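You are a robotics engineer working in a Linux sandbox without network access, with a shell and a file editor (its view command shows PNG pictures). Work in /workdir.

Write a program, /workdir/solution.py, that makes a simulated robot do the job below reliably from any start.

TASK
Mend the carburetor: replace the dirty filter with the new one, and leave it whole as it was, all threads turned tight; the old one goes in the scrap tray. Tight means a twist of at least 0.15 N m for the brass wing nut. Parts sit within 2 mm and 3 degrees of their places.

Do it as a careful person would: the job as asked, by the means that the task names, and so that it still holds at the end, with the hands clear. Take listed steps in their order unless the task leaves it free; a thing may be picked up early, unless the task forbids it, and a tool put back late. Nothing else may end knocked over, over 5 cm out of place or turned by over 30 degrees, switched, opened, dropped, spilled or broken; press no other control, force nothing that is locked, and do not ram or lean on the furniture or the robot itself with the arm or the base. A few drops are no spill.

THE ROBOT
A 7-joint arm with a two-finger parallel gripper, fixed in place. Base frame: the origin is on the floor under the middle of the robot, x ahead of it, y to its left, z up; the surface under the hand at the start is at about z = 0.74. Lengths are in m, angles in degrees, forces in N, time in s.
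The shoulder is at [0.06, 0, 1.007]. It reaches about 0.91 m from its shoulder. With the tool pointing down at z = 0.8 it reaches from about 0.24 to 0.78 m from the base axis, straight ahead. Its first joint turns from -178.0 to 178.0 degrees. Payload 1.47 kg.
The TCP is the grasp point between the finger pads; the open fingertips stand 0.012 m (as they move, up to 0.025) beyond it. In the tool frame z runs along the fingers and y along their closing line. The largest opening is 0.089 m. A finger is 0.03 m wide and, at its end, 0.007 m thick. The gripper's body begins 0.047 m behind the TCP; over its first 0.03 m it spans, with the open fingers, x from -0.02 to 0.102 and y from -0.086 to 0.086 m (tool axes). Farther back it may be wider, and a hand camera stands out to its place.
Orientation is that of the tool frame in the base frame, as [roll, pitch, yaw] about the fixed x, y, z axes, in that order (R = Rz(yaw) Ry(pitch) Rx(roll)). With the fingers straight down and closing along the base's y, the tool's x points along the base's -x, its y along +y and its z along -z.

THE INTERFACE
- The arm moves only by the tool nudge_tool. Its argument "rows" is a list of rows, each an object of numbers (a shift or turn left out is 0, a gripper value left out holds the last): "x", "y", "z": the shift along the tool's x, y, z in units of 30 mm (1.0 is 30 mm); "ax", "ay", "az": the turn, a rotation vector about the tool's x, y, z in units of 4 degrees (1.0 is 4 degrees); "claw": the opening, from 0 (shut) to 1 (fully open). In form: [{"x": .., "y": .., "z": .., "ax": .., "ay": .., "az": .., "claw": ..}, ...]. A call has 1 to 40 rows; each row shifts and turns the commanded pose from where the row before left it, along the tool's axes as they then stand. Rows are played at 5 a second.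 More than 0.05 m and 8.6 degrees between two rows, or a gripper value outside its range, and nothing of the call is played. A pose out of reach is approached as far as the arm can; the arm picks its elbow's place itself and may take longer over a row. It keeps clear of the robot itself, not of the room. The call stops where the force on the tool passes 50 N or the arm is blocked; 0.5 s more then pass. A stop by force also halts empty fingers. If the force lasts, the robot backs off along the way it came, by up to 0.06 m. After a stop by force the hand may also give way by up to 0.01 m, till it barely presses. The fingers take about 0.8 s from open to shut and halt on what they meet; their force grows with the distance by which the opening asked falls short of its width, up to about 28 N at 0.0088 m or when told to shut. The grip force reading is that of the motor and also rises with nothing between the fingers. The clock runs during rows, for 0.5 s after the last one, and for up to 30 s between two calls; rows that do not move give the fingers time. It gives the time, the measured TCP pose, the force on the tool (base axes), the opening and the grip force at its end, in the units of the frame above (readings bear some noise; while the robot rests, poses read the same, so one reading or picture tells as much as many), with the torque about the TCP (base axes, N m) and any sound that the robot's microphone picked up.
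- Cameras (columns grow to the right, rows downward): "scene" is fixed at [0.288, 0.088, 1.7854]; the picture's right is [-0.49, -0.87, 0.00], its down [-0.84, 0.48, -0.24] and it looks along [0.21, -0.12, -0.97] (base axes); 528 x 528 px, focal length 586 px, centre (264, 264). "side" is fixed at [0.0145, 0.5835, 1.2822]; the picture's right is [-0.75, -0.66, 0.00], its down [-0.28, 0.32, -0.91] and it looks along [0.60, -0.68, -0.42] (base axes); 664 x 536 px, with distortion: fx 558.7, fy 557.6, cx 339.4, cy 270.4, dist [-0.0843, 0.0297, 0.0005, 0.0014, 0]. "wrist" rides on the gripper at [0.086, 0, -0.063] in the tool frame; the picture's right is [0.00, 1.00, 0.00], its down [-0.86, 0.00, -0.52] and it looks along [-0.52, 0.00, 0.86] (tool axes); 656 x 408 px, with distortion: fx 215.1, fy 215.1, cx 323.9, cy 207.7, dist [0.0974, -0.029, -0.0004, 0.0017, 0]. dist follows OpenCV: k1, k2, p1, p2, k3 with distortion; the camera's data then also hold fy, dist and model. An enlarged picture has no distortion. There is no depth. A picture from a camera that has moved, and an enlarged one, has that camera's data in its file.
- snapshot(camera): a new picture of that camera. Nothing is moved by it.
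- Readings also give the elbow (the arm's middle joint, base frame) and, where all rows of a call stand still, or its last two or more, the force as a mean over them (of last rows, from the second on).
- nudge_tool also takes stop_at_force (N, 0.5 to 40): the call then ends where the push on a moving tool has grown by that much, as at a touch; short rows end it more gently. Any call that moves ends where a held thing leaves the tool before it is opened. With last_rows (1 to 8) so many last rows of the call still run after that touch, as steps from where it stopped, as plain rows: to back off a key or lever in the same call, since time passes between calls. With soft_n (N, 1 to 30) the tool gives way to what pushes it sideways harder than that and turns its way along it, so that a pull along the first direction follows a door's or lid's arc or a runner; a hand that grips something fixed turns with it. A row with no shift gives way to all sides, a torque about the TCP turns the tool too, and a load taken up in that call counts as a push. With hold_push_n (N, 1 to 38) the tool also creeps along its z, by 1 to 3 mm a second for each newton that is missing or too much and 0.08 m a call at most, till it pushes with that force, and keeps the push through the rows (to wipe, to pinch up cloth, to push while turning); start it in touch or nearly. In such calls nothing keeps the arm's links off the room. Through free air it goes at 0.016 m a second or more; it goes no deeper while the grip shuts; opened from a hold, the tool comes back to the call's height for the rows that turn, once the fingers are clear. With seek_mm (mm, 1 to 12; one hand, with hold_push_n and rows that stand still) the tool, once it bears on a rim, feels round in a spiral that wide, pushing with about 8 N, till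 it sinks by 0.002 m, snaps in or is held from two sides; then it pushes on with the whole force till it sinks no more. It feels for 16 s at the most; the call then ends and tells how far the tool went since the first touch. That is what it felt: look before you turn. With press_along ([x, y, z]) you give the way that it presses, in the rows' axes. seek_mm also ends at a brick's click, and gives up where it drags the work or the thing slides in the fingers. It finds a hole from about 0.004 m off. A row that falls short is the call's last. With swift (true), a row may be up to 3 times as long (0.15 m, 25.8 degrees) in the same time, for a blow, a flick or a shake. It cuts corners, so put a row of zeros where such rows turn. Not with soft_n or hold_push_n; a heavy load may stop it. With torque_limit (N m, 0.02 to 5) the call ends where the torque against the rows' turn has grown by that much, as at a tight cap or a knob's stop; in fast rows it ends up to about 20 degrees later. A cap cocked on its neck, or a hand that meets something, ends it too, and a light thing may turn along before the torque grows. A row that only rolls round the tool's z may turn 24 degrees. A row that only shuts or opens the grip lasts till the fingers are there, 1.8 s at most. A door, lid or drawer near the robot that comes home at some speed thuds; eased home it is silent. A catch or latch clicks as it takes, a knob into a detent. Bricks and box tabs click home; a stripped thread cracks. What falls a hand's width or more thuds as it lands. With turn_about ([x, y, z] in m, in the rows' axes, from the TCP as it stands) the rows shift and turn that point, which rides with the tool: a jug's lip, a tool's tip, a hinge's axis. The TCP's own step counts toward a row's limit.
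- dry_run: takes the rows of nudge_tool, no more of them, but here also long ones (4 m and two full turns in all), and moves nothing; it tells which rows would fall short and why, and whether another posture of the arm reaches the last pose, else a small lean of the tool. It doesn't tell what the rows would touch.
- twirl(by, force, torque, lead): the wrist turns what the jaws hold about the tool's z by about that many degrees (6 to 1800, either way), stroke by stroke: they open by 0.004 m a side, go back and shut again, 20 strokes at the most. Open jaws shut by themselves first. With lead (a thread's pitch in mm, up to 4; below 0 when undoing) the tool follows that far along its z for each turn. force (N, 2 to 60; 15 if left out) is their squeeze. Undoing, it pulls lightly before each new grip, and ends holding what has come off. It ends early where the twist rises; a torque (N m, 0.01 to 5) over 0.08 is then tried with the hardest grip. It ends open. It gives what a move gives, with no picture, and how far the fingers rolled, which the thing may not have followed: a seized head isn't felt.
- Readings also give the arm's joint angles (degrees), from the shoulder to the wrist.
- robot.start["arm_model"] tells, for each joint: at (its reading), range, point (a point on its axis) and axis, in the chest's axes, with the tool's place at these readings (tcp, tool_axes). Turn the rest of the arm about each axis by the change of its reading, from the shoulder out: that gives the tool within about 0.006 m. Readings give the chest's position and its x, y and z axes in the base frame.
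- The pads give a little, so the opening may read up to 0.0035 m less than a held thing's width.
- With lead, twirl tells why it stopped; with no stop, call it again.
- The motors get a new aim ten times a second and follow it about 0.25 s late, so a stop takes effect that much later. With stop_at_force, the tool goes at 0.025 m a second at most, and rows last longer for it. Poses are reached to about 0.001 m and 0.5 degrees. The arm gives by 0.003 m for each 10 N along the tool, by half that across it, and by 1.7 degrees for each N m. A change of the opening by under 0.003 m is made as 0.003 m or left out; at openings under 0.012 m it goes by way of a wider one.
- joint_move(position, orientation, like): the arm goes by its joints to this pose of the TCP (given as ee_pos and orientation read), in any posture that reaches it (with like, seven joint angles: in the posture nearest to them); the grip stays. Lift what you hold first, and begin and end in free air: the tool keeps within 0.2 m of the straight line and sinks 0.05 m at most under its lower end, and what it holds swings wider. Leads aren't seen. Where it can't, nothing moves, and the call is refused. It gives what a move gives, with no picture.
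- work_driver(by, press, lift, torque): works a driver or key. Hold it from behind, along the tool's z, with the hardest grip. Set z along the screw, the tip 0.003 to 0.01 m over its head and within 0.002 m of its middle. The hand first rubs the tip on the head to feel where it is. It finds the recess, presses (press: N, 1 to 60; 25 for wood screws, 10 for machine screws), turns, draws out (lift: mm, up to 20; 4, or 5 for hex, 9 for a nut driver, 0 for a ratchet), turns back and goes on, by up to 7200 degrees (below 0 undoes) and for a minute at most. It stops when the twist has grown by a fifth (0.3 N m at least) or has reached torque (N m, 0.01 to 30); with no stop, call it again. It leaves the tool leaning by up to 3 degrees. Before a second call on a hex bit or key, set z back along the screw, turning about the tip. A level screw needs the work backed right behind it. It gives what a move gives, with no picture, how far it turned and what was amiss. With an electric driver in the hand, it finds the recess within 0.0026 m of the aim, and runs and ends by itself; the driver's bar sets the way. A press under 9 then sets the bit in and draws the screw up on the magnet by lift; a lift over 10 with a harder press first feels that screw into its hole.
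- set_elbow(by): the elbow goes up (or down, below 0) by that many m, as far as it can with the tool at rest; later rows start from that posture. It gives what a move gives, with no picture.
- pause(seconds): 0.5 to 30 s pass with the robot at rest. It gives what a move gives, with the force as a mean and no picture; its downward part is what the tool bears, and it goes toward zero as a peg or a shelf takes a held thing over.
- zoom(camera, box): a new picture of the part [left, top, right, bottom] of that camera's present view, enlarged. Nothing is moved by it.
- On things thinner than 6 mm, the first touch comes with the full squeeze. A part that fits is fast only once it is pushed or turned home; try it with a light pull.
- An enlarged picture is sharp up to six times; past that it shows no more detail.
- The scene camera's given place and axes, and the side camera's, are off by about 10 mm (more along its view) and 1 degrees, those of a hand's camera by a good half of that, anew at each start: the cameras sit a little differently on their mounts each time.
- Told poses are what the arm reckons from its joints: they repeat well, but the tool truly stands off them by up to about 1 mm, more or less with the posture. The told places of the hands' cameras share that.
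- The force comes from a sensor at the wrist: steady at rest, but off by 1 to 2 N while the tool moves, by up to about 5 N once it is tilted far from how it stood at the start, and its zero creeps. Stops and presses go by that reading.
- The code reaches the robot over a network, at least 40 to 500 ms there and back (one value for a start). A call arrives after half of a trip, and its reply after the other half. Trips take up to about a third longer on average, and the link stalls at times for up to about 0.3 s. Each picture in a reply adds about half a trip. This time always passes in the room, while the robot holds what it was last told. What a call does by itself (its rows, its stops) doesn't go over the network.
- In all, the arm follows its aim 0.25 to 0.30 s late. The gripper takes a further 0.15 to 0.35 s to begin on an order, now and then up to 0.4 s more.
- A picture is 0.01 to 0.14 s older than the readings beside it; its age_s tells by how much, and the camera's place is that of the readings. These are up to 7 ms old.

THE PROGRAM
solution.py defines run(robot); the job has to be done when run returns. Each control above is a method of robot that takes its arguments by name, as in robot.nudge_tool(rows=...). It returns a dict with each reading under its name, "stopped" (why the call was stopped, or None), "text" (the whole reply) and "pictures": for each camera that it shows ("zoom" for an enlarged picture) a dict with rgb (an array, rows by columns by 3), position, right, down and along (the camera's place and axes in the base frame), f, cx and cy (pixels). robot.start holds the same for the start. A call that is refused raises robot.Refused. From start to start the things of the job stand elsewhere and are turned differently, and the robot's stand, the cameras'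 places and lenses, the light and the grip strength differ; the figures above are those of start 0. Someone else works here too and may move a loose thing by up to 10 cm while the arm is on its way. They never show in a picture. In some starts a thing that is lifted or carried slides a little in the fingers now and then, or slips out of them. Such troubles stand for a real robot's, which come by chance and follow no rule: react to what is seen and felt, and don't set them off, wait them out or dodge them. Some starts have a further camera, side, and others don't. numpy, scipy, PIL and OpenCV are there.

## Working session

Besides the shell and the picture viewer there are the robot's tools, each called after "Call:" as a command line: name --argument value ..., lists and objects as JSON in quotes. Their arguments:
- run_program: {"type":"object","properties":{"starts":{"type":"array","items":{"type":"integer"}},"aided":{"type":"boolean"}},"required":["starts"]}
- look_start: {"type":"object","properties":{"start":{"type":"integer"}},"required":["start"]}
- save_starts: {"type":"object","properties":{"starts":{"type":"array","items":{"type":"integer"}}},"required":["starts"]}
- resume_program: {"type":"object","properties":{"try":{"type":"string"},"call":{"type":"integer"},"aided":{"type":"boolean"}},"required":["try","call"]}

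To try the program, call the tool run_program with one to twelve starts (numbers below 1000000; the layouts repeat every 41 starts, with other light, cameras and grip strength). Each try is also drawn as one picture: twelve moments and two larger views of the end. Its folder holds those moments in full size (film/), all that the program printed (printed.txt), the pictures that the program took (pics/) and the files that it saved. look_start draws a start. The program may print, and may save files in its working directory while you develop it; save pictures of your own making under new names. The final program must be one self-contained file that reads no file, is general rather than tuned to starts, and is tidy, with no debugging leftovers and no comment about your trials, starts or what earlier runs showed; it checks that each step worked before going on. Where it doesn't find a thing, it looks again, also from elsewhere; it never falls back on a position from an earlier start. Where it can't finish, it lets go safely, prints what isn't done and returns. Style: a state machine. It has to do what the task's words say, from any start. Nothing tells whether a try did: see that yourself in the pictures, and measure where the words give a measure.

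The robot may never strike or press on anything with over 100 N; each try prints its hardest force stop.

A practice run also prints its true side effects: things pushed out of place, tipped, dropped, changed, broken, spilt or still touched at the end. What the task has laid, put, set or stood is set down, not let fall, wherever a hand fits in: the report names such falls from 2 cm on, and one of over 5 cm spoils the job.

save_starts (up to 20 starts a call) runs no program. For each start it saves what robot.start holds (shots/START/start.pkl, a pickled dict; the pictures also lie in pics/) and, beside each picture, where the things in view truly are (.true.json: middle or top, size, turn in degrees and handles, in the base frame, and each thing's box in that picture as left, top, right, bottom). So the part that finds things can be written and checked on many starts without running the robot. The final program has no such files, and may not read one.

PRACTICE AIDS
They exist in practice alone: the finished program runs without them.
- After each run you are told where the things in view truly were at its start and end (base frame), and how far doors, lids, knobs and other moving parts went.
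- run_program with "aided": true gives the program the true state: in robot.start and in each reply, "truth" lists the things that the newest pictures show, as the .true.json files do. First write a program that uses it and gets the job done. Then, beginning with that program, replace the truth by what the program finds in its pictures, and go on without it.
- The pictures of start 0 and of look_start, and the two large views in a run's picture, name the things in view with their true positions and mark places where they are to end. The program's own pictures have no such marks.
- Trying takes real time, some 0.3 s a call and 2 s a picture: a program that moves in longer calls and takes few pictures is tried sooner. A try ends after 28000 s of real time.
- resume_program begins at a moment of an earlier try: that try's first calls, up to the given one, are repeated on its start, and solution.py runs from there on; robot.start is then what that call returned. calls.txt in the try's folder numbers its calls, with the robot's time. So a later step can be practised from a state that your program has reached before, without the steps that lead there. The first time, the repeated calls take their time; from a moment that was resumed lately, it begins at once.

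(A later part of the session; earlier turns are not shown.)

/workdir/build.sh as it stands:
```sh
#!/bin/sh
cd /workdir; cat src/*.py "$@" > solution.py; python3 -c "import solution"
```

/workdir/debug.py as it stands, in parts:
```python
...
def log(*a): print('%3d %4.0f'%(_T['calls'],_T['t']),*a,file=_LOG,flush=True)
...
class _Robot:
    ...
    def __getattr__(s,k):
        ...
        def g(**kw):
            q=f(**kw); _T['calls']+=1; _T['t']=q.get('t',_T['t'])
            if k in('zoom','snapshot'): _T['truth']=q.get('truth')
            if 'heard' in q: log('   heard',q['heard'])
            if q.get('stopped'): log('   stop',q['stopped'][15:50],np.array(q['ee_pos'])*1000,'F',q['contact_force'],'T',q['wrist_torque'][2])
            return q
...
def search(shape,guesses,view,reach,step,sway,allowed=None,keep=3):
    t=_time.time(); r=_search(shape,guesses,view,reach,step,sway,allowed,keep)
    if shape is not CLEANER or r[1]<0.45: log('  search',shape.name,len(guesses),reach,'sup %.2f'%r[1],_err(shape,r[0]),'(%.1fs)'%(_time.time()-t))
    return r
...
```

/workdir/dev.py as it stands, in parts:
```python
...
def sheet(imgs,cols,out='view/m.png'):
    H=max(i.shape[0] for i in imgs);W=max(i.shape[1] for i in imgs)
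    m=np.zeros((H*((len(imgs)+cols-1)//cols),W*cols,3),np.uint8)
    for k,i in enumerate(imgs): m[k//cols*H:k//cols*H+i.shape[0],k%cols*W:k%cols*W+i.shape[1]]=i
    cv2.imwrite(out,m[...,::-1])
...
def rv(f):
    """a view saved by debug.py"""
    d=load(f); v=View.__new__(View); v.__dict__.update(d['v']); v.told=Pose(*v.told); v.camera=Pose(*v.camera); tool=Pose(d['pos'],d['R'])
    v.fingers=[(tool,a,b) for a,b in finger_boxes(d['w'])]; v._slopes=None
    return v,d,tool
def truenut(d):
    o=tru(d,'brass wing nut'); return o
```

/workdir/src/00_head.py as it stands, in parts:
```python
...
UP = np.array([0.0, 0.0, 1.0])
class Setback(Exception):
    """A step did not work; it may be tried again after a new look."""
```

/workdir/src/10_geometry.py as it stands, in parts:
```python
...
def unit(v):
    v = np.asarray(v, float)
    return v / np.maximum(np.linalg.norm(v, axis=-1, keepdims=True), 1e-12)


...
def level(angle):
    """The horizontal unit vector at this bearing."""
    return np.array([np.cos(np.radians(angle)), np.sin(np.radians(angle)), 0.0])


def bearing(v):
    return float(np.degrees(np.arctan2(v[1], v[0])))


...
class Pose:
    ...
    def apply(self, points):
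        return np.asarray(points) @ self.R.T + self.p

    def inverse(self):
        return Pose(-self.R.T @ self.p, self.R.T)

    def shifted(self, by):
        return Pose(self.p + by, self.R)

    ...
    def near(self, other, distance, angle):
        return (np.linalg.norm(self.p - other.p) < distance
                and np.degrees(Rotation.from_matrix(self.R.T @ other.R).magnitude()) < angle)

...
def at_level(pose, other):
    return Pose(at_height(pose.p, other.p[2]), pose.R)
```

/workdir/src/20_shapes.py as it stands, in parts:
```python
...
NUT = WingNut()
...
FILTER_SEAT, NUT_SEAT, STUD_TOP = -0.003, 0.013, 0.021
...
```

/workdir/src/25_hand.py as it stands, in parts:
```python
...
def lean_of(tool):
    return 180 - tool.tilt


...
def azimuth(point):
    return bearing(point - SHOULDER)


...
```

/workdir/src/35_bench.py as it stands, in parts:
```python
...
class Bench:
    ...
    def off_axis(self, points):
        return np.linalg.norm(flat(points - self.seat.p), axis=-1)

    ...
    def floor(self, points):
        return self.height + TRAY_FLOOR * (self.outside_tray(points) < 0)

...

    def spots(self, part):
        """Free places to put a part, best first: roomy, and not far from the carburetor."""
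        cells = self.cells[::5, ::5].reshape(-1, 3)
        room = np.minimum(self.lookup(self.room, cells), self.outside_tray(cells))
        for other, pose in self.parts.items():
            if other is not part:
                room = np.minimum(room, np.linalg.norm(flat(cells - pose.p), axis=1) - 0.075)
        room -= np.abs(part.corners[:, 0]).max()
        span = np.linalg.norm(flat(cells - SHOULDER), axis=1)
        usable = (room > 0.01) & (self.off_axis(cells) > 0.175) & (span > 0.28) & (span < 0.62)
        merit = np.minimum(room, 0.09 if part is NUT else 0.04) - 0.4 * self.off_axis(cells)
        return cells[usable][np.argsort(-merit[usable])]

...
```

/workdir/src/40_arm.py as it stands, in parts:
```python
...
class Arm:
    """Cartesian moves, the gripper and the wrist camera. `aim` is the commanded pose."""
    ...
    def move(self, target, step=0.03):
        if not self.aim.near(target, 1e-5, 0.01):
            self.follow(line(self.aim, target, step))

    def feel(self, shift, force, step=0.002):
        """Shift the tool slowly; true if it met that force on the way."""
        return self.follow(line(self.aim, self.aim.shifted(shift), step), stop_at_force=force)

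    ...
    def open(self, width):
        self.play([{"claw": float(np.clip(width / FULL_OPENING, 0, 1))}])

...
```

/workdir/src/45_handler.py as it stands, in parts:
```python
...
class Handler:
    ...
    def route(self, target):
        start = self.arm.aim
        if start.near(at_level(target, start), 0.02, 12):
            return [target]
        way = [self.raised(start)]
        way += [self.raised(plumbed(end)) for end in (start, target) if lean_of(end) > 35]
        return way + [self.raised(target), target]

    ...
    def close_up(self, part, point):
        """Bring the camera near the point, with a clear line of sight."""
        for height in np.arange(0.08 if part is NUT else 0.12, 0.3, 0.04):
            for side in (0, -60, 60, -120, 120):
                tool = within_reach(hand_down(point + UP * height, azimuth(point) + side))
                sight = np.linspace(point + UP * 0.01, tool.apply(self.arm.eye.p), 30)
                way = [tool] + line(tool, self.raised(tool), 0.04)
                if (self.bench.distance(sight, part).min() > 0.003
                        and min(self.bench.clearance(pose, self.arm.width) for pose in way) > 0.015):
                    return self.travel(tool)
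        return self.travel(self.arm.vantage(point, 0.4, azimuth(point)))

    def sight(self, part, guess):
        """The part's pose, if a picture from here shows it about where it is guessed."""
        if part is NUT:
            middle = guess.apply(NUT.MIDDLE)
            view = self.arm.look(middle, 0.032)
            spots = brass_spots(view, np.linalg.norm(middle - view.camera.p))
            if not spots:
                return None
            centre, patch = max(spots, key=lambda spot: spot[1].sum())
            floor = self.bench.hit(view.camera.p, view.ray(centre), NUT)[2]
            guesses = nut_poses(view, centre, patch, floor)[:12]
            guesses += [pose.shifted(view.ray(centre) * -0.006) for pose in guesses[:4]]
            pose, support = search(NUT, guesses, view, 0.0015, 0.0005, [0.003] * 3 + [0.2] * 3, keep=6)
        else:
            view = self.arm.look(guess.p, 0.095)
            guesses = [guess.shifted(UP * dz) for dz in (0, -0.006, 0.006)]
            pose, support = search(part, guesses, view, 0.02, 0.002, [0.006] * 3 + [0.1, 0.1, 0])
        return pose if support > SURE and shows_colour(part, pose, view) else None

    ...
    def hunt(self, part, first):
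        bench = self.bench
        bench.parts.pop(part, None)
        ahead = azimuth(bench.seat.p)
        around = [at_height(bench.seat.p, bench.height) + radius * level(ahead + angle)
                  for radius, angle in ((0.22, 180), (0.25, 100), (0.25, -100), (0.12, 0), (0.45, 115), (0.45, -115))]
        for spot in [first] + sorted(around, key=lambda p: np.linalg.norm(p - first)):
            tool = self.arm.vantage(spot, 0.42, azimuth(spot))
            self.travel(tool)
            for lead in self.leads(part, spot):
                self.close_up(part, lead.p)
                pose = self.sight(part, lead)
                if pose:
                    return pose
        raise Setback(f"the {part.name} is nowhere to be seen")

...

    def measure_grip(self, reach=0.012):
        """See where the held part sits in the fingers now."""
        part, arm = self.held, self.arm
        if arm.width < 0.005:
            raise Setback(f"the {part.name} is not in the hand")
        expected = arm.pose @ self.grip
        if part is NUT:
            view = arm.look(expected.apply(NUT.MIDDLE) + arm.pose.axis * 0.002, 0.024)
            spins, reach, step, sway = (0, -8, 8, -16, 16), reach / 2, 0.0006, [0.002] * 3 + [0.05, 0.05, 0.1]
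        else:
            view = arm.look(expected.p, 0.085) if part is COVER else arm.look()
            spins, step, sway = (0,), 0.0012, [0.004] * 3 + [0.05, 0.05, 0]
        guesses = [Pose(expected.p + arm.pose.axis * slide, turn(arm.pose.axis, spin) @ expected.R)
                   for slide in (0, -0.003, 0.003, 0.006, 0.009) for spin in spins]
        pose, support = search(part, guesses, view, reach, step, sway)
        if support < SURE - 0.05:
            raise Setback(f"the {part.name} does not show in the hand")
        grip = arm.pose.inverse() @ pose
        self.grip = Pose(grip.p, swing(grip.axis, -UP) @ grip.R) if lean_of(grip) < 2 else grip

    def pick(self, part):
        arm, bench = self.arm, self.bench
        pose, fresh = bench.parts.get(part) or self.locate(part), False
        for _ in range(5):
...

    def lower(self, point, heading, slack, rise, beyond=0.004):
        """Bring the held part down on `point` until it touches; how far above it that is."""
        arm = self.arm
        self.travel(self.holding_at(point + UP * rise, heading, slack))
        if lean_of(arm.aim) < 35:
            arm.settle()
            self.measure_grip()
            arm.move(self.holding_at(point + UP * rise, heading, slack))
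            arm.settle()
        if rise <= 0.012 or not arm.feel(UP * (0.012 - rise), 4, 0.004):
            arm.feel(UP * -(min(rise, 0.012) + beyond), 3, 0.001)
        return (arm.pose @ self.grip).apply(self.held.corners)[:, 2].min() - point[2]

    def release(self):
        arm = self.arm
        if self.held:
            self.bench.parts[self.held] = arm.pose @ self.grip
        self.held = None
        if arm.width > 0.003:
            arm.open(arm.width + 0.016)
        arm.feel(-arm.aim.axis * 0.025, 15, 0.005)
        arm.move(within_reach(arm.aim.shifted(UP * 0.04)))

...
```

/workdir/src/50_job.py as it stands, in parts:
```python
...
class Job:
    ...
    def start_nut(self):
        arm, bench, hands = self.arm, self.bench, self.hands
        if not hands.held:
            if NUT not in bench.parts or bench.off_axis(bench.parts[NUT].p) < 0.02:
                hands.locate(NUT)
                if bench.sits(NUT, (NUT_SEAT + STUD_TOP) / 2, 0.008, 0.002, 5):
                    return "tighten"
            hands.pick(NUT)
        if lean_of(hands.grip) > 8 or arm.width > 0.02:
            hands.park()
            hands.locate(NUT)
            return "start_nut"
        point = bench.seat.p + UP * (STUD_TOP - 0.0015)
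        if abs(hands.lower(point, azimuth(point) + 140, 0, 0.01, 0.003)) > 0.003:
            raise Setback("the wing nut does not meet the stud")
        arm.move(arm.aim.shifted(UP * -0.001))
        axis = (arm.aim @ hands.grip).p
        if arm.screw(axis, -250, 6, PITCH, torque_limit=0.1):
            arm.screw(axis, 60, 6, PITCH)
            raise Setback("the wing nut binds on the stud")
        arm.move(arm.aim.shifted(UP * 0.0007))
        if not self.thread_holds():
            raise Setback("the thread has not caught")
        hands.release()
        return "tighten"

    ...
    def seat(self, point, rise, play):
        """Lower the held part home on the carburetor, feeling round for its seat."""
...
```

View /workdir/view/m.png

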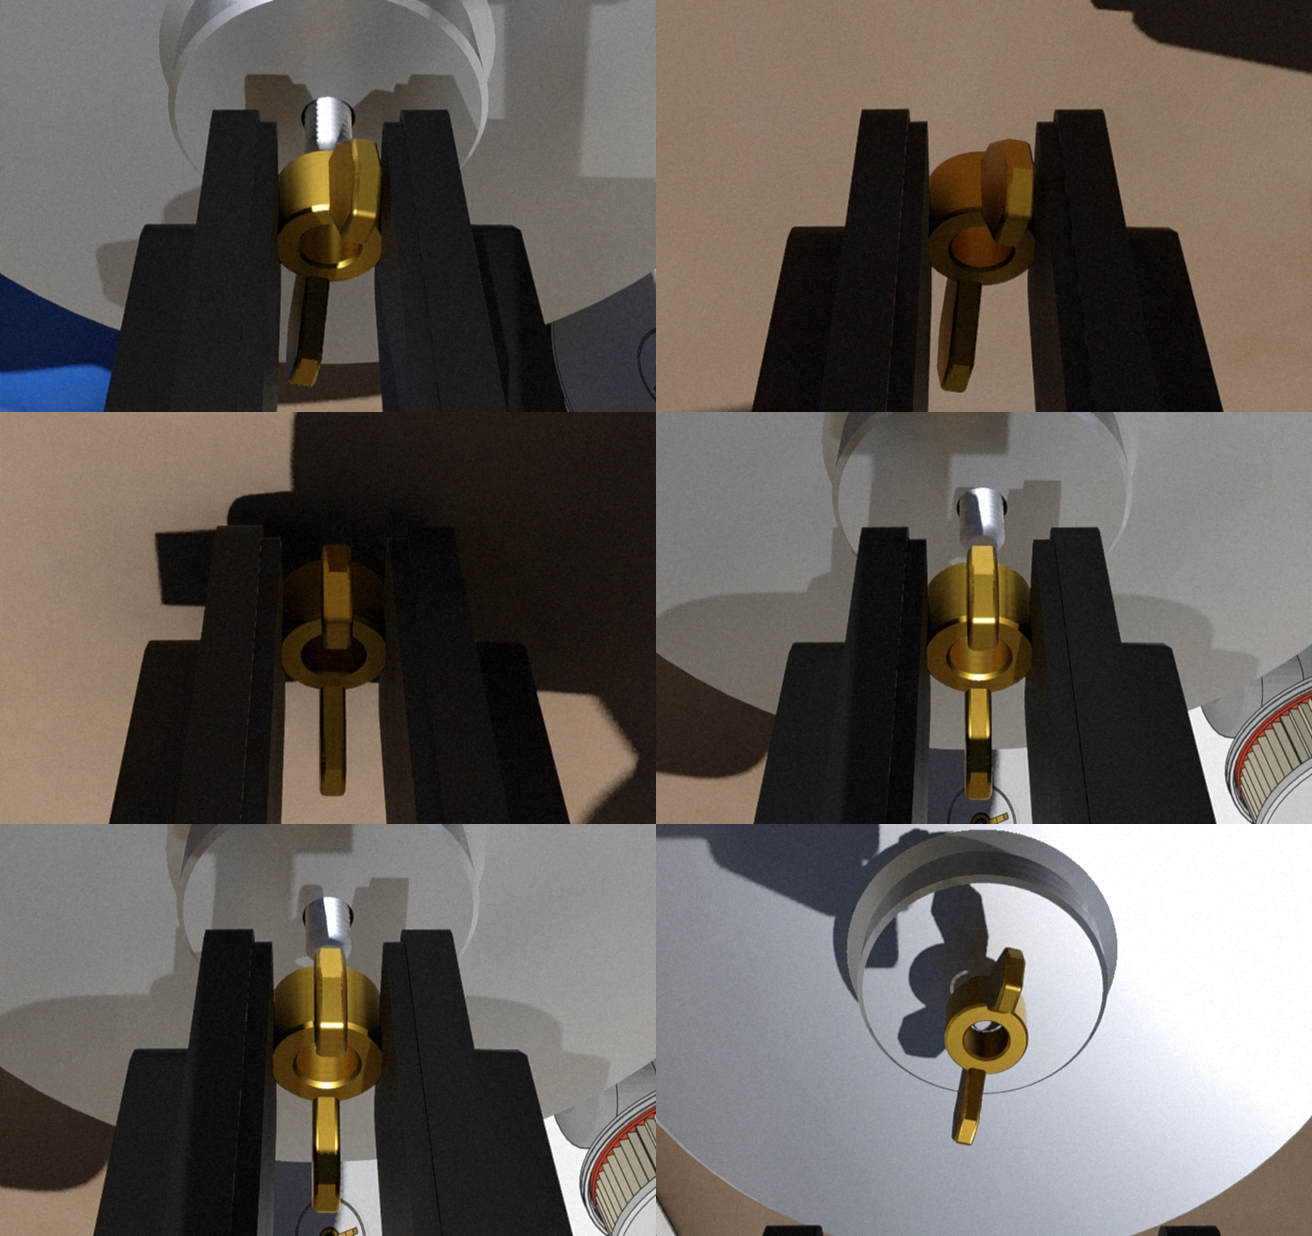

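```bash
cd /workdir && grep -E "stop |lower|heard" runs/014_start4/log.txt | cut -c1-170 | awk 'NR<14 || NR>16' | head -60; sed -n 305,345p runs/014_start4/calls.txt | cut -c1-200
```

```text
 26   46    stop 35: the force on the tool changed b [590.9 109.1 907.2] F [0.6, 0.0, 0.8] T 0.01
 42   72    stop 4: the force on the tool changed by [639.7 118.7 929.9] F [0.9, 0.2, -0.6] T -0.01
 43   73    stop 2: the held thing left the tool; th [639.4 119.6 970.5] F [0.3, 0.3, 0.2] T 0.0
 83  154    stop 5: the force on the tool changed by [639.7 119.5 926. ] F [0.4, 0.5, 0.3] T 0.02
 92  170    stop 5: the force on the tool changed by [639.4 119.8 925.7] F [-1.1, 0.9, 0.2] T -0.01
101  186    stop 5: the force on the tool changed by [639.8 119.5 926.4] F [0.3, 0.0, 0.2] T 0.01
110  202    stop 5: the force on the tool changed by [639.4 120.2 926.7] F [-0.5, 1.1, 0.0] T 0.0
119  217    stop 5: the force on the tool changed by [639.5 119.9 927.2] F [-0.4, 0.9, -0.3] T -0.01
125  231    stop 5: the force on the tool changed by [639.7 119.6 928.2] F [0.5, -0.2, 0.2] T 0.01
143  263    stop 17: the force on the tool changed b [460.1 100.6 766.8] F [0.8, 0.2, 0.2] T 0.0
143  263  lower [460.   99.2 740.1] head 60 slack 0 -> -0.8 mm F [0.8 0.2 0.2]
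175  310    stop 14: the force on the tool changed b [420.3 -80.9 774.9] F [0.5, 0.3, -1.9] T 0.0
175  310  lower [420.  -80.8 740.1] head 345 slack 0 -> 0.6 mm F [ 0.5  0.3 -1.9]
255  419  lower [640.  119.2 835.1] head 15 slack 0 -> -1.2 mm F [0.2 0.  0.4]
288  464    stop 17: the force on the tool changed b [640.4 119.5 910.2] F [0.5, 0.3, -1.6] T 0.0
288  464  lower [640.  119.2 876.1] head 15 slack 0 -> -0.1 mm F [ 0.5  0.3 -1.6]
315  503  lower [640.  119.2 902.6] head 152 slack 0 -> -1.6 mm F [ 0.2 -0.2  1.9]
334  538    stop 14: the force on the tool changed b [638.3 120.5 930. ] F [-0.3, 0.2, -1.4] T -0.02
334  538  lower [640.  119.2 902.6] head 152 slack 0 -> -1.1 mm F [-0.3  0.2 -1.4]
339  551    stop 5: the force on the tool changed by [639.4 117.6 929.5] F [-0.6, 1.0, -1.5] T -0.02
420  740    stop 5: the torque grew by the amount as [639.6 119.6 922.3] F [0.6, 0.0, -0.2] T -0.07
305 488.1 s nudge_tool
306 490.0 s nudge_tool
307 493.4 s nudge_tool
308 494.3 s nudge_tool
309 495.1 s nudge_tool
310 496.0 s nudge_tool
311 496.9 s nudge_tool
312 497.0 s zoom
313 498.2 s nudge_tool
314 499.1 s nudge_tool
315 502.6 s nudge_tool
316 503.4 s nudge_tool
317 512.2 s nudge_tool
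318 513.2 s nudge_tool
319 514.1 s nudge_tool
320 515.8 s nudge_tool
321 517.4 s pause
322 519.2 s nudge_tool
323 520.1 s nudge_tool
324 527.2 s nudge_tool
325 528.0 s nudge_tool
326 528.9 s nudge_tool
327 529.8 s nudge_tool
328 530.6 s nudge_tool
329 530.7 s zoom
330 532.0 s nudge_tool
331 532.9 s nudge_tool
332 533.9 s nudge_tool
333 534.7 s nudge_tool
334 538.0 s nudge_tool
335 538.9 s nudge_tool
336 547.6 s nudge_tool
337 548.6 s nudge_tool
338 549.5 s nudge_tool
339 551.1 s nudge_tool
340 551.9 s nudge_tool
341 553.2 s nudge_tool
342 554.9 s nudge_tool
343 555.9 s nudge_tool
344 556.0 s zoom
345 558.0 s nudge_tool
```

```bash
cd /workdir && python3 - <<'EOF'
import re
def sub(f,a,b,n=1):
    s=open(f).read(); assert s.count(a)>=1,(f,a); open(f,'w').write(s.replace(a,b) if n==0 else s.replace(a,b,n))
H='src/45_handler.py'; J='src/50_job.py'; B='src/35_bench.py'
sub(H,"""            guesses += [pose.shifted(view.ray(centre) * -0.006) for pose in guesses[:4]]
            pose, support = search(NUT, guesses, view, 0.0015, 0.0005, [0.003] * 3 + [0.2] * 3, keep=6)
""","""            guesses += [pose.shifted(view.ray(centre) * depth) for pose in guesses[:4] for depth in (-0.006, 0.006)]
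            pose, support = search(NUT, guesses, view, 0.0015, 0.0005, [0.003] * 3 + [0.2] * 3, keep=6)
            pose = pose and self.bench.supported(pose, view.ray(centre))
""")
sub(B,"""    def spots(self, part):""","""    def supported(self, nut, ray):
        \"\"\"One picture leaves the nut's distance vague: slide it along the ray to the stud or floor.\"\"\"
        points = nut.p + ray * np.arange(-0.008, 0.008, 0.0002)[:, None]
        rise = points[:, 2] - self.seat.p[2]
        on_stud = self.off_axis(points) + (rise < NUT_SEAT - 0.002) + (rise > STUD_TOP + 0.002) + (nut.tilt > 12)
        on_floor = np.abs(points[:, 2] + (NUT.corners @ nut.R[2]).min() - self.floor(points))
        for misfit in (on_stud, on_floor):
            if misfit.min() < 0.002:
                return Pose(points[misfit.argmin()], nut.R)
        return nut

    def spots(self, part):""")
sub(H,"""        grip = arm.pose.inverse() @ pose
        self.grip = Pose(""","""        grip = arm.pose.inverse() @ pose
        if part is NUT:
            moved, ray = grip.p - self.grip.p, self.line_of_sight()
            if np.linalg.norm(np.cross(moved, ray)) < 0.0012:
                grip = grip.shifted(-ray * (moved @ ray))
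        self.grip = Pose(""")
sub(H,"""    def measure_grip(self, reach=0.012):""","""    def line_of_sight(self):
        \"\"\"The way from the camera to the held nut, in the tool frame. Along it a picture tells little.\"\"\"
        return unit(self.grip.apply(NUT.MIDDLE) - (self.arm.eye @ self.arm.mount).p)

    def gauge_nut(self, point, heading):
        \"\"\"Feel how far the held nut stands out of the fingers by touching down on `point`.\"\"\"
        gap, ray = self.lower(point, heading, 0, 0.012), self.line_of_sight()
        self.grip = self.grip.shifted(ray * gap / ray[2])
        self.arm.move(self.arm.aim.shifted(UP * 0.032))

    def measure_grip(self, reach=0.012):""")
sub(H,"""    def lower(self, point, heading, slack, rise, beyond=0.004):""","""    def lower(self, point, heading, slack, rise):""")
sub(H,"""        if rise <= 0.012 or not arm.feel(UP * (0.012 - rise), 4, 0.004):
            arm.feel(UP * -(min(rise, 0.012) + beyond), 3, 0.001)
""","""        touched = rise > 0.012 and arm.feel(UP * (0.012 - rise), 4, 0.004)
        if not (touched or arm.feel(UP * -0.022, 3, 0.001)):
            raise Setback(f"the {self.held.name} meets nothing where it is to stand")
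""")
sub(H,"""        if arm.width > 0.003:
            arm.open(arm.width + 0.016)
""","""        arm.open(arm.width + 0.016)
""")
sub(H,"""        if start.near(at_level(target, start), 0.02, 12):
            return [target]
""","""        if start.near(at_level(target, start), 0.02, 12):
            return [target]
""")
sub(J,"""        point = bench.seat.p + UP * (STUD_TOP - 0.0015)
        if abs(hands.lower(point, azimuth(point) + 140, 0, 0.01, 0.003)) > 0.003:
""","""        ahead = azimuth(bench.seat.p)
        hands.gauge_nut(bench.seat.p - 0.05 * level(ahead), ahead + 140)
        if abs(hands.lower(bench.seat.p + UP * (STUD_TOP - 0.0015), ahead + 140, 0, 0.01)) > 0.003:
""")
EOF
./build.sh debug.py
```

```text
(no output)
```

Call:
run_program --starts '[0,1,2,3,5,7]' --aided true

```text
start 0: the program ran to its end; ended at 327 s after 194 calls; force stops 0; side effects: air cover is still touched; picture: runs/015_start0/film.png
truly, at the start (base frame, m): new filter middle [0.499, 0.182, 0.762], turned 104.0 degrees; air cleaner cover middle [0.59, 0.02, 0.886], turned -90.0 degrees; brass wing nut middle [0.59, 0.02, 0.905], turned -90.0 degrees; dirty filter middle [0.59, 0.02, 0.858], turned -90.0 degrees; scrap tray top [0.59, -0.24, 0.744], turned -90.0 degrees; scrap tray middle [0.59, -0.24, 0.755], turned -90.0 degrees
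truly, at the end (base frame, m): new filter middle [0.499, 0.182, 0.762], turned 104.0 degrees; air cleaner cover middle [0.381, 0.242, 1.072], turned -54.0 degrees; brass wing nut middle [0.41, -0.001, 0.749], turned -134.0 degrees; dirty filter middle [0.59, 0.02, 0.858], turned -90.0 degrees; scrap tray top [0.59, -0.24, 0.744], turned -90.0 degrees
While taking the cover off: the arm fell short of its aim
While taking the cover off: the arm fell short of its aim
While taking the cover off: the arm fell short of its aim
While taking the cover off: the arm fell short of its aim
While taking the cover off: the arm fell short of its aim
While taking the cover off: the arm fell short of its aim
While taking the cover off: the arm fell short of its aim
While taking the cover off: the arm fell short of its aim
While taking the cover off: the arm fell short of its aim
While taking the cover off: the arm fell short of its aim
Also: the arm fell short of its aim
Also: the arm fell short of its aim
Also: the arm fell short of its aim
Stopped: the arm fell short of its aim. Not done: taking the cover off; putting the dirty filter in the scrap tray; fitting the new filter; putting the cover back; starting the wing nut on its stud; tightening the wing nut; the final check

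start 1: the program ran to its end; ended at 800 s after 447 calls; force stops 0; side effects: none; picture: runs/015_start1/film.png
truly, at the start (base frame, m): new filter middle [0.616, 0.291, 0.762], turned -171.0 degrees; air cleaner cover middle [0.69, 0.07, 0.886], turned -90.0 degrees; brass wing nut middle [0.69, 0.07, 0.905], turned -90.0 degrees; dirty filter middle [0.69, 0.07, 0.858], turned -90.0 degrees; scrap tray top [0.69, -0.19, 0.744], turned -90.0 degrees
truly, at the end (base frame, m): new filter middle [0.69, 0.07, 0.858], turned 174.0 degrees; air cleaner cover middle [0.69, 0.071, 0.886], turned -90.0 degrees; brass wing nut middle [0.69, 0.07, 0.905], turned -88.0 degrees; dirty filter middle [0.69, -0.187, 0.766], turned -135.0 degrees; scrap tray top [0.69, -0.19, 0.744], turned -90.0 degrees; scrap tray middle [0.69, -0.19, 0.755], turned -90.0 degrees
While undoing the wing nut: the fingers missed the wing nut
Done: the new filter is in and the wing nut is tight (0.30 N m).

start 2: the program ran to its end; ended at 273 s after 196 calls; force stops 0; side effects: none; picture: runs/015_start2/film.png
truly, at the start (base frame, m): new filter middle [0.583, 0.233, 0.762], turned 81.0 degrees; air cleaner cover middle [0.59, 0.07, 0.886], turned -90.0 degrees; brass wing nut middle [0.59, 0.07, 0.905], turned -90.0 degrees; dirty filter middle [0.59, 0.07, 0.858], turned -90.0 degrees; scrap tray top [0.59, -0.19, 0.744], turned -90.0 degrees
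truly, at the end (base frame, m): new filter middle [0.583, 0.233, 0.762], turned 81.0 degrees; air cleaner cover middle [0.59, 0.07, 0.886], turned -90.0 degrees; brass wing nut middle [0.59, 0.07, 0.905], turned -88.0 degrees; dirty filter middle [0.59, 0.07, 0.858], turned -90.0 degrees; scrap tray top [0.59, -0.19, 0.744], turned -90.0 degrees
While putting the wing nut aside: the wing nut is stuck
While putting the wing nut aside: the wing nut is stuck
While putting the wing nut aside: the wing nut is stuck
While putting the wing nut aside: the wing nut is stuck
While putting the wing nut aside: the wing nut is stuck
While putting the wing nut aside: the wing nut is stuck
While putting the wing nut aside: the wing nut is stuck
While putting the wing nut aside: the wing nut is stuck
While putting the wing nut aside: the wing nut is stuck
While putting the wing nut aside: the wing nut is stuck
Stopped: the wing nut is stuck. Not done: putting the wing nut aside; taking the cover off; putting the dirty filter in the scrap tray; fitting the new filter; putting the cover back; starting the wing nut on its stud; tightening the wing nut; the final check

start 3: the program ran to its end; ended at 289 s after 195 calls; force stops 1, the hardest at 50 N; side effects: none; picture: runs/015_start3/film.png
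truly, at the start (base frame, m): new filter middle [0.538, 0.332, 0.762], turned 53.0 degrees; air cleaner cover middle [0.59, 0.07, 0.886], turned -90.0 degrees; brass wing nut middle [0.59, 0.07, 0.905], turned -90.0 degrees; dirty filter middle [0.59, 0.07, 0.858], turned -90.0 degrees; scrap tray top [0.59, -0.19, 0.744], turned -90.0 degrees
truly, at the end (base frame, m): new filter middle [0.538, 0.332, 0.762], turned 53.0 degrees; air cleaner cover middle [0.59, 0.07, 0.886], turned -90.0 degrees; brass wing nut middle [0.59, 0.07, 0.905], turned -90.0 degrees; dirty filter middle [0.59, 0.07, 0.858], turned -90.0 degrees; scrap tray top [0.59, -0.19, 0.744], turned -90.0 degrees
While putting the wing nut aside: the wing nut is stuck
While putting the wing nut aside: the wing nut is stuck
While putting the wing nut aside: the wing nut is stuck
While putting the wing nut aside: stopped in row 6: the force on the tool passed its limit at 50 N (the readings are from after the stop); the commanded pose is now the measured one
While putting the wing nut aside: the wing nut is stuck
While putting the wing nut aside: the wing nut is stuck
While putting the wing nut aside: the wing nut is stuck
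While putting the wing nut aside: the wing nut is stuck
While putting the wing nut aside: the wing nut is stuck
While putting the wing nut aside: the wing nut is stuck
Stopped: the wing nut is stuck. Not done: putting the wing nut aside; taking the cover off; putting the dirty filter in the scrap tray; fitting the new filter; putting the cover back; starting the wing nut on its stud; tightening the wing nut; the final check

start 5: the program ran to its end; ended at 288 s after 203 calls; force stops 0; side effects: none; picture: runs/015_start5/film.png
truly, at the start (base frame, m): new filter middle [0.59, -0.044, 0.762], turned 34.0 degrees; air cleaner cover middle [0.573, -0.332, 0.886], turned -135.0 degrees; brass wing nut middle [0.573, -0.332, 0.905], turned -135.0 degrees; dirty filter middle [0.573, -0.332, 0.858], turned -135.0 degrees; scrap tray top [0.389, -0.516, 0.744], turned -135.0 degrees; scrap tray middle [0.389, -0.516, 0.755], turned -135.0 degrees
truly, at the end (base frame, m): new filter middle [0.59, -0.044, 0.762], turned 34.0 degrees; air cleaner cover middle [0.573, -0.332, 0.886], turned -135.0 degrees; brass wing nut middle [0.573, -0.332, 0.905], turned -135.0 degrees; dirty filter middle [0.573, -0.332, 0.858], turned -135.0 degrees; scrap tray top [0.389, -0.516, 0.744], turned -135.0 degrees; scrap tray middle [0.389, -0.516, 0.755], turned -135.0 degrees
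While putting the wing nut aside: the wing nut is stuck
While putting the wing nut aside: the wing nut is stuck
While putting the wing nut aside: the wing nut is stuck
While putting the wing nut aside: the wing nut is stuck
While putting the wing nut aside: the wing nut is stuck
While putting the wing nut aside: the wing nut is stuck
While putting the wing nut aside: the wing nut is stuck
While putting the wing nut aside: the wing nut is stuck
While putting the wing nut aside: the wing nut is stuck
While putting the wing nut aside: the wing nut is stuck
Stopped: the wing nut is stuck. Not done: putting the wing nut aside; taking the cover off; putting the dirty filter in the scrap tray; fitting the new filter; putting the cover back; starting the wing nut on its stud; tightening the wing nut; the final check

start 7: the program ran to its end; ended at 222 s after 132 calls; force stops 2, the hardest at 50 N; side effects: none; picture: runs/015_start7/film.png
truly, at the start (base frame, m): new filter middle [0.611, 0.394, 0.762], turned 71.0 degrees; air cleaner cover middle [0.59, 0.12, 0.886], turned -90.0 degrees; brass wing nut middle [0.59, 0.12, 0.905], turned -90.0 degrees; dirty filter middle [0.59, 0.12, 0.858], turned -90.0 degrees; scrap tray top [0.59, -0.14, 0.744], turned -90.0 degrees; scrap tray middle [0.59, -0.14, 0.755], turned -90.0 degrees
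truly, at the end (base frame, m): new filter middle [0.611, 0.394, 0.762], turned 71.0 degrees; air cleaner cover middle [0.59, 0.12, 0.886], turned -90.0 degrees; brass wing nut middle [0.59, 0.12, 0.905], turned -88.0 degrees; dirty filter middle [0.59, 0.12, 0.858], turned -90.0 degrees; scrap tray top [0.59, -0.14, 0.744], turned -90.0 degrees
While putting the wing nut aside: the wing nut is stuck
While putting the wing nut aside: stopped in row 1: the held thing left the tool; the commanded pose is now the measured one
While putting the wing nut aside: the wing nut is stuck
While putting the wing nut aside: stopped in row 2: the held thing left the tool; the commanded pose is now the measured one
While putting the wing nut aside: the wing nut is stuck
While putting the wing nut aside: stopped in row 2: the force on the tool passed its limit at 50 N (the readings are from after the stop); the commanded pose is now the measured one
While putting the wing nut aside: the wing nut is stuck
While putting the wing nut aside: stopped in row 1: the force on the tool passed its limit at 50 N (the readings are from after the stop); the commanded pose is now the measured one
While putting the wing nut aside: the wing nut is stuck
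While putting the wing nut aside: stopped in row 1: the held thing left the tool; the commanded pose is now the measured one
Stopped: stopped in row 1: the held thing left the tool; the commanded pose is now the measured one. Not done: putting the wing nut aside; taking the cover off; putting the dirty filter in the scrap tray; fitting the new filter; putting the cover back; starting the wing nut on its stud; tightening the wing nut; the final check
```

```bash
cd /workdir && for s in 2 3 5 7 1; do echo == $s; grep -v "stop " runs/015_start$s/log.txt | cut -c1-150 | sed -n 5,11p; done; echo; grep -n "" runs/015_start0/log.txt | cut -c1-150 | sed -n '/PARK_COVER/,+22p' | head -30
```

```text
== 2
 30   47 UNSCREW
 32   50   search wing nut 20 0.0015 sup 0.65 [590.8  69.3 910.4] tilt 177.8 yaw 90 | err [ 0.9 -1.  -3.1] ttilt 0 (0.2s)
 32   50 PARK_NUT
 34   53   search wing nut 20 0.0015 sup 0.56 [589.2  69.2 895.1] tilt 0.6 yaw 90 | err [-0.7 -0.7 -1.4] ttilt 0 (0.2s)
 34   53  pick wing nut
 37   58   search wing nut 20 0.0015 sup 0.51 [589.5  69.3 896.2] tilt 1.3 yaw -90 | err [-0.5 -0.5 -0.3] ttilt 0 (0.2s)
 42   67   search wing nut 25 0.006 sup 0.61 [589.8  68.  895. ] tilt 0.6 yaw -90 | err [-0.1 -2.  -1.5] ttilt 0 (0.5s)
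== 3
 30   51 UNSCREW
 32   54   search wing nut 20 0.0015 sup 0.70 [589.1  70.1 911.9] tilt 177.6 yaw -90 | err [-0.9 -0.2 -1.6] ttilt 0 (0.2s)
 32   54 PARK_NUT
 34   57   search wing nut 20 0.0015 sup 0.65 [589.1  70.3 896. ] tilt 1.0 yaw 90 | err [-0.8  0.4 -0.5] ttilt 0 (0.2s)
 34   57  pick wing nut
 37   62   search wing nut 20 0.0015 sup 0.57 [588.9  70.7 896.6] tilt 1.2 yaw -90 | err [-1.1  0.9  0.1] ttilt 0 (0.2s)
 43   72   search wing nut 25 0.006 sup 0.61 [588.8  69.7 894.9] tilt 0.6 yaw -90 | err [-1.1 -0.3 -1.6] ttilt 0 (0.4s)
== 5
 30   50   search new filter 1 0.6 sup 0.68 [590.3 -46.5 783.5] tilt 0.0 yaw 0 | err [ 0.3 -2.5 -1. ] ttilt 0 (0.2s)
 30   50 UNSCREW
 32   54   search wing nut 20 0.0015 sup 0.66 [ 572.7 -333.6  911. ] tilt 179.1 yaw 45 | err [-0.2 -1.8 -2.5] ttilt 0 (0.2s)
 32   54 PARK_NUT
 34   57   search wing nut 20 0.0015 sup 0.57 [ 571.6 -332.7  895.2] tilt 0.5 yaw 45 | err [-1.3 -0.7 -1.3] ttilt 0 (0.2s)
 34   57  pick wing nut
 37   63   search wing nut 20 0.0015 sup 0.54 [ 572.1 -332.8  896.6] tilt 1.4 yaw -135 | err [-0.8 -0.7  0.1] ttilt 0 (0.2s)
== 7
 30   56 UNSCREW
 32   60   search wing nut 20 0.0015 sup 0.70 [590.  121.  912.3] tilt 176.6 yaw -90 | err [-0.1  0.5 -1.2] ttilt 0 (0.2s)
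 32   60 PARK_NUT
 34   63   search wing nut 20 0.0015 sup 0.63 [589.6 121.1 895.5] tilt 0.9 yaw 90 | err [-0.3  1.  -1. ] ttilt 0 (0.2s)
 34   63  pick wing nut
 37   69   search wing nut 20 0.0015 sup 0.59 [590.1 121.8 897. ] tilt 1.4 yaw -90 | err [0.1 2.  0.5] ttilt 0 (0.2s)
 45   82   search wing nut 25 0.006 sup 0.62 [589.9 120.5 895.4] tilt 0.3 yaw -90 | err [-0.1  0.5 -1.1] ttilt 0 (0.4s)
== 1
 30   54 UNSCREW
 32   58   search wing nut 20 0.0015 sup 0.71 [690.5  69.6 902.5] tilt 0.9 yaw 90 | err [ 0.4 -0.3  6. ] ttilt 0 (0.3s)
 42   74 !! SETBACK the fingers missed the wing nut
 42   74  recover
 46   80 UNSCREW
 47   80   search wing nut 20 0.0015 sup 0.66 [690.1  69.5 896.6] tilt 1.1 yaw 90 | err [ 0.2 -0.4  0.1] ttilt 0 (0.3s)
148  274   search wing nut 25 0.006 sup 0.58 [691.3  67.7 904. ] tilt 0.5 yaw 102 | err [ 1.3 -1.3 -0.5] ttilt 0 (0.4s)

23:142  248 PARK_COVER
24:145  253   search cover 3 0.02 sup 0.65 [590.7  20.3 884.3] tilt 0.1 yaw 0 | err [0.7 0.3 1.3] ttilt 0 (0.1s)
25:145  253  pick cover
26:148  257   search cover 3 0.02 sup 0.60 [589.4  20.2 882.7] tilt 0.4 yaw -0 | err [-0.6  0.2 -0.3] ttilt 0 (0.1s)
27:156  268   search cover 5 0.012 sup 0.58 [589.4  20.8 882.3] tilt 0.1 yaw -0 | err [-0.6 -0.1 -0.7] ttilt 0 (0.2s)
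28:156  268  measure_grip [-0.1 -0.7 26.8] lean 0.0 w 42.0
29:157  271  park
30:160  277 !! SETBACK the arm fell short of its aim
31:160  277  recover
32:162  281 PARK_COVER
33:162  281  park
34:163  282 !! SETBACK the arm fell short of its aim
35:163  282  recover
36:165  285 PARK_COVER
37:165  285  park
38:166  286 !! SETBACK the arm fell short of its aim
39:166  286  recover
40:168  290 PARK_COVER
41:168  290  park
42:169  291 !! SETBACK the arm fell short of its aim
43:169  291  recover
44:171  294 PARK_COVER
45:171  294  park
48:174  299 PARK_COVER
49:174  299  park
50:175  300 !! SETBACK the arm fell short of its aim
51:175  300  recover
52:177  303 PARK_COVER
53:177  303  park
54:178  304 !! SETBACK the arm fell short of its aim
```

```bash
cd /workdir && cat > t10.py <<'EOF'
from dev import *
ims=[]
for f in ('015_start2/v032','015_start3/v032','015_start5/v032','015_start1/v032'):
    v,d,tool=rv('runs/%s.pkl'%f); o=truenut(d); print(o['centre'],o['yaw'],v.camera.p,tool.p)
    ims.append(v.rgb)
sheet(ims,2)
EOF
python3 t10.py; sed -n 155,166p runs/015_start0/calls.txt | cut -c1-200; ls runs/015_start0 | head -20
```

```text
[0.59, 0.07, 0.905] -90.0 [0.59 0.07 1.3 ] [0.55 0.06 1.2 ]
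[0.59, 0.07, 0.905] -90.0 [0.59 0.07 1.29] [0.55 0.07 1.2 ]
[0.573, -0.332, 0.905] -135.0 [ 0.57 -0.33  1.31] [ 0.54 -0.31  1.2 ]
[0.69, 0.07, 0.905] -90.0 [0.69 0.07 1.3 ] [0.65 0.07 1.2 ]
155 268.4 s nudge_tool
156 268.5 s zoom
157 270.9 s nudge_tool
158 271.8 s nudge_tool
159 275.4 s nudge_tool
160 277.4 s nudge_tool
161 279.1 s pause
162 280.9 s nudge_tool
163 281.9 s nudge_tool
164 283.5 s pause
165 285.4 s nudge_tool
166 286.4 s nudge_tool
calls.txt
film
film.png
log.txt
pics
printed.txt
solution.py
v006.pkl
v008.pkl
v010.pkl
v012.pkl
v014.pkl
v016.pkl
v018.pkl
v020.pkl
v022.pkl
v030.pkl
v032.pkl
v126.pkl
v133.pkl
```

View /workdir/view/m.png

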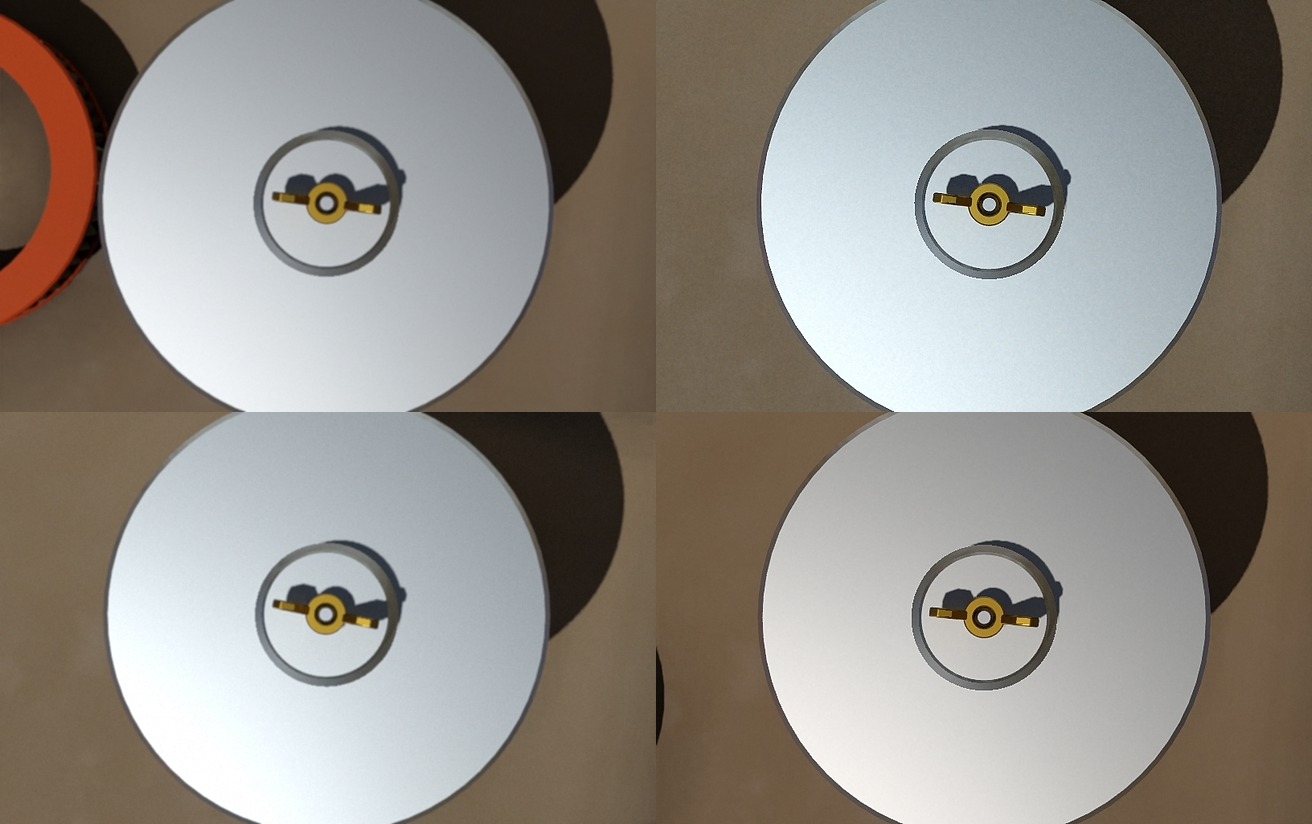

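View /workdir/runs/015_start0/film.png

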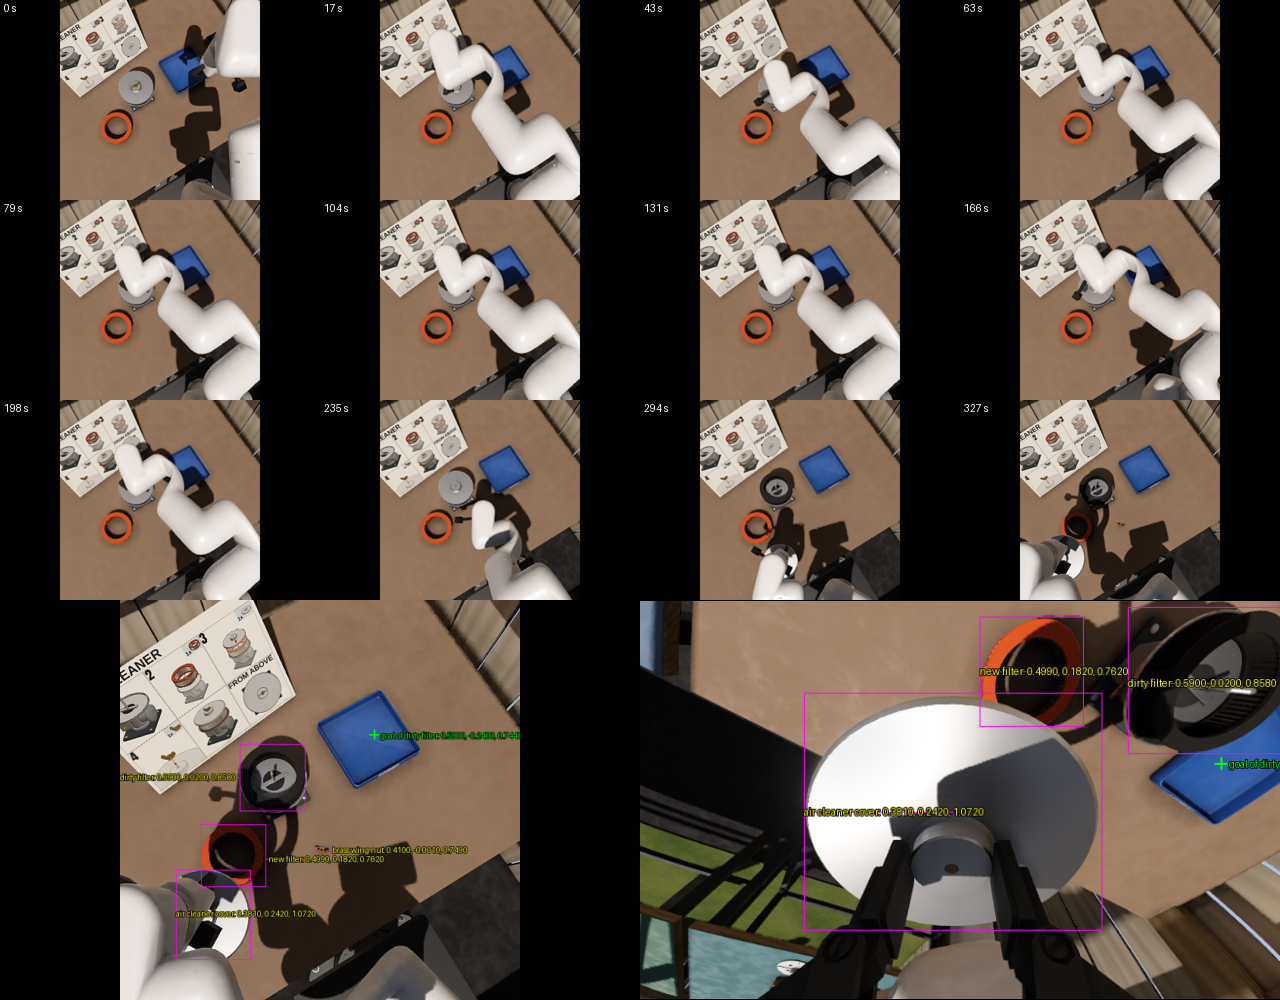

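```bash
cd /workdir && python3 - <<'EOF'
def sub(f,a,b,n=1):
    s=open(f).read(); assert s.count(a)>=1,(f,a); open(f,'w').write(s.replace(a,b) if n==0 else s.replace(a,b,n))
sub('debug.py',"""            if 'heard' in q:""","""            _T['q']=q
            if 'heard' in q:""")
open('debug.py','a').write('''_follow=Arm.follow
def _f(self,poses,**o):
    try: return _follow(self,poses,**o)
    except Setback as e:
        if 'short' in str(e): log('  SHORT aim',poses[-1].p*1000,'head %.0f lean %.0f'%(bearing(poses[-1].R[:,0]),lean_of(poses[-1])),'at',self.pose.p*1000,'head %.0f'%bearing(self.pose.R[:,0]),_T['q']['text'][:900])
        raise
Arm.follow=_f
''')
H='src/45_handler.py'
sub(H,"sight = np.linspace(point + UP * 0.01, tool.apply(self.arm.eye.p), 30)","sight = np.linspace(point + UP * 0.015, tool.apply(self.arm.eye.p), 30)")
EOF
./build.sh debug.py
```

```text
(no output)
```

Call:
run_program --starts '[0]' --aided true

```text
start 0: the program ran to its end; ended at 811 s after 487 calls; force stops 1, the hardest at 90 N; side effects: none; picture: runs/016_start0/film.png
truly, at the start (base frame, m): new filter middle [0.499, 0.182, 0.762], turned 104.0 degrees; air cleaner cover middle [0.59, 0.02, 0.886], turned -90.0 degrees; brass wing nut middle [0.59, 0.02, 0.905], turned -90.0 degrees; dirty filter middle [0.59, 0.02, 0.858], turned -90.0 degrees; scrap tray top [0.59, -0.24, 0.744], turned -90.0 degrees; scrap tray middle [0.59, -0.24, 0.755], turned -90.0 degrees
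truly, at the end (base frame, m): new filter middle [0.591, 0.02, 0.858], turned 89.0 degrees; air cleaner cover middle [0.591, 0.02, 0.886], turned -86.0 degrees; brass wing nut middle [0.59, 0.02, 0.905], turned 88.0 degrees; dirty filter middle [0.59, -0.238, 0.766], turned -135.0 degrees; scrap tray top [0.59, -0.24, 0.744], turned -90.0 degrees; scrap tray middle [0.59, -0.24, 0.755], turned -90.0 degrees
While starting the wing nut on its stud: stopped in row 4: the held thing left the tool; the commanded pose is now the measured one
While starting the wing nut on its stud: stopped in row 11: the force on the tool passed its limit at 90 N (the readings are from after the stop); the commanded pose is now the measured one
While starting the wing nut on its stud: the arm fell short of its aim
Done: the new filter is in and the wing nut is tight (0.31 N m).
```

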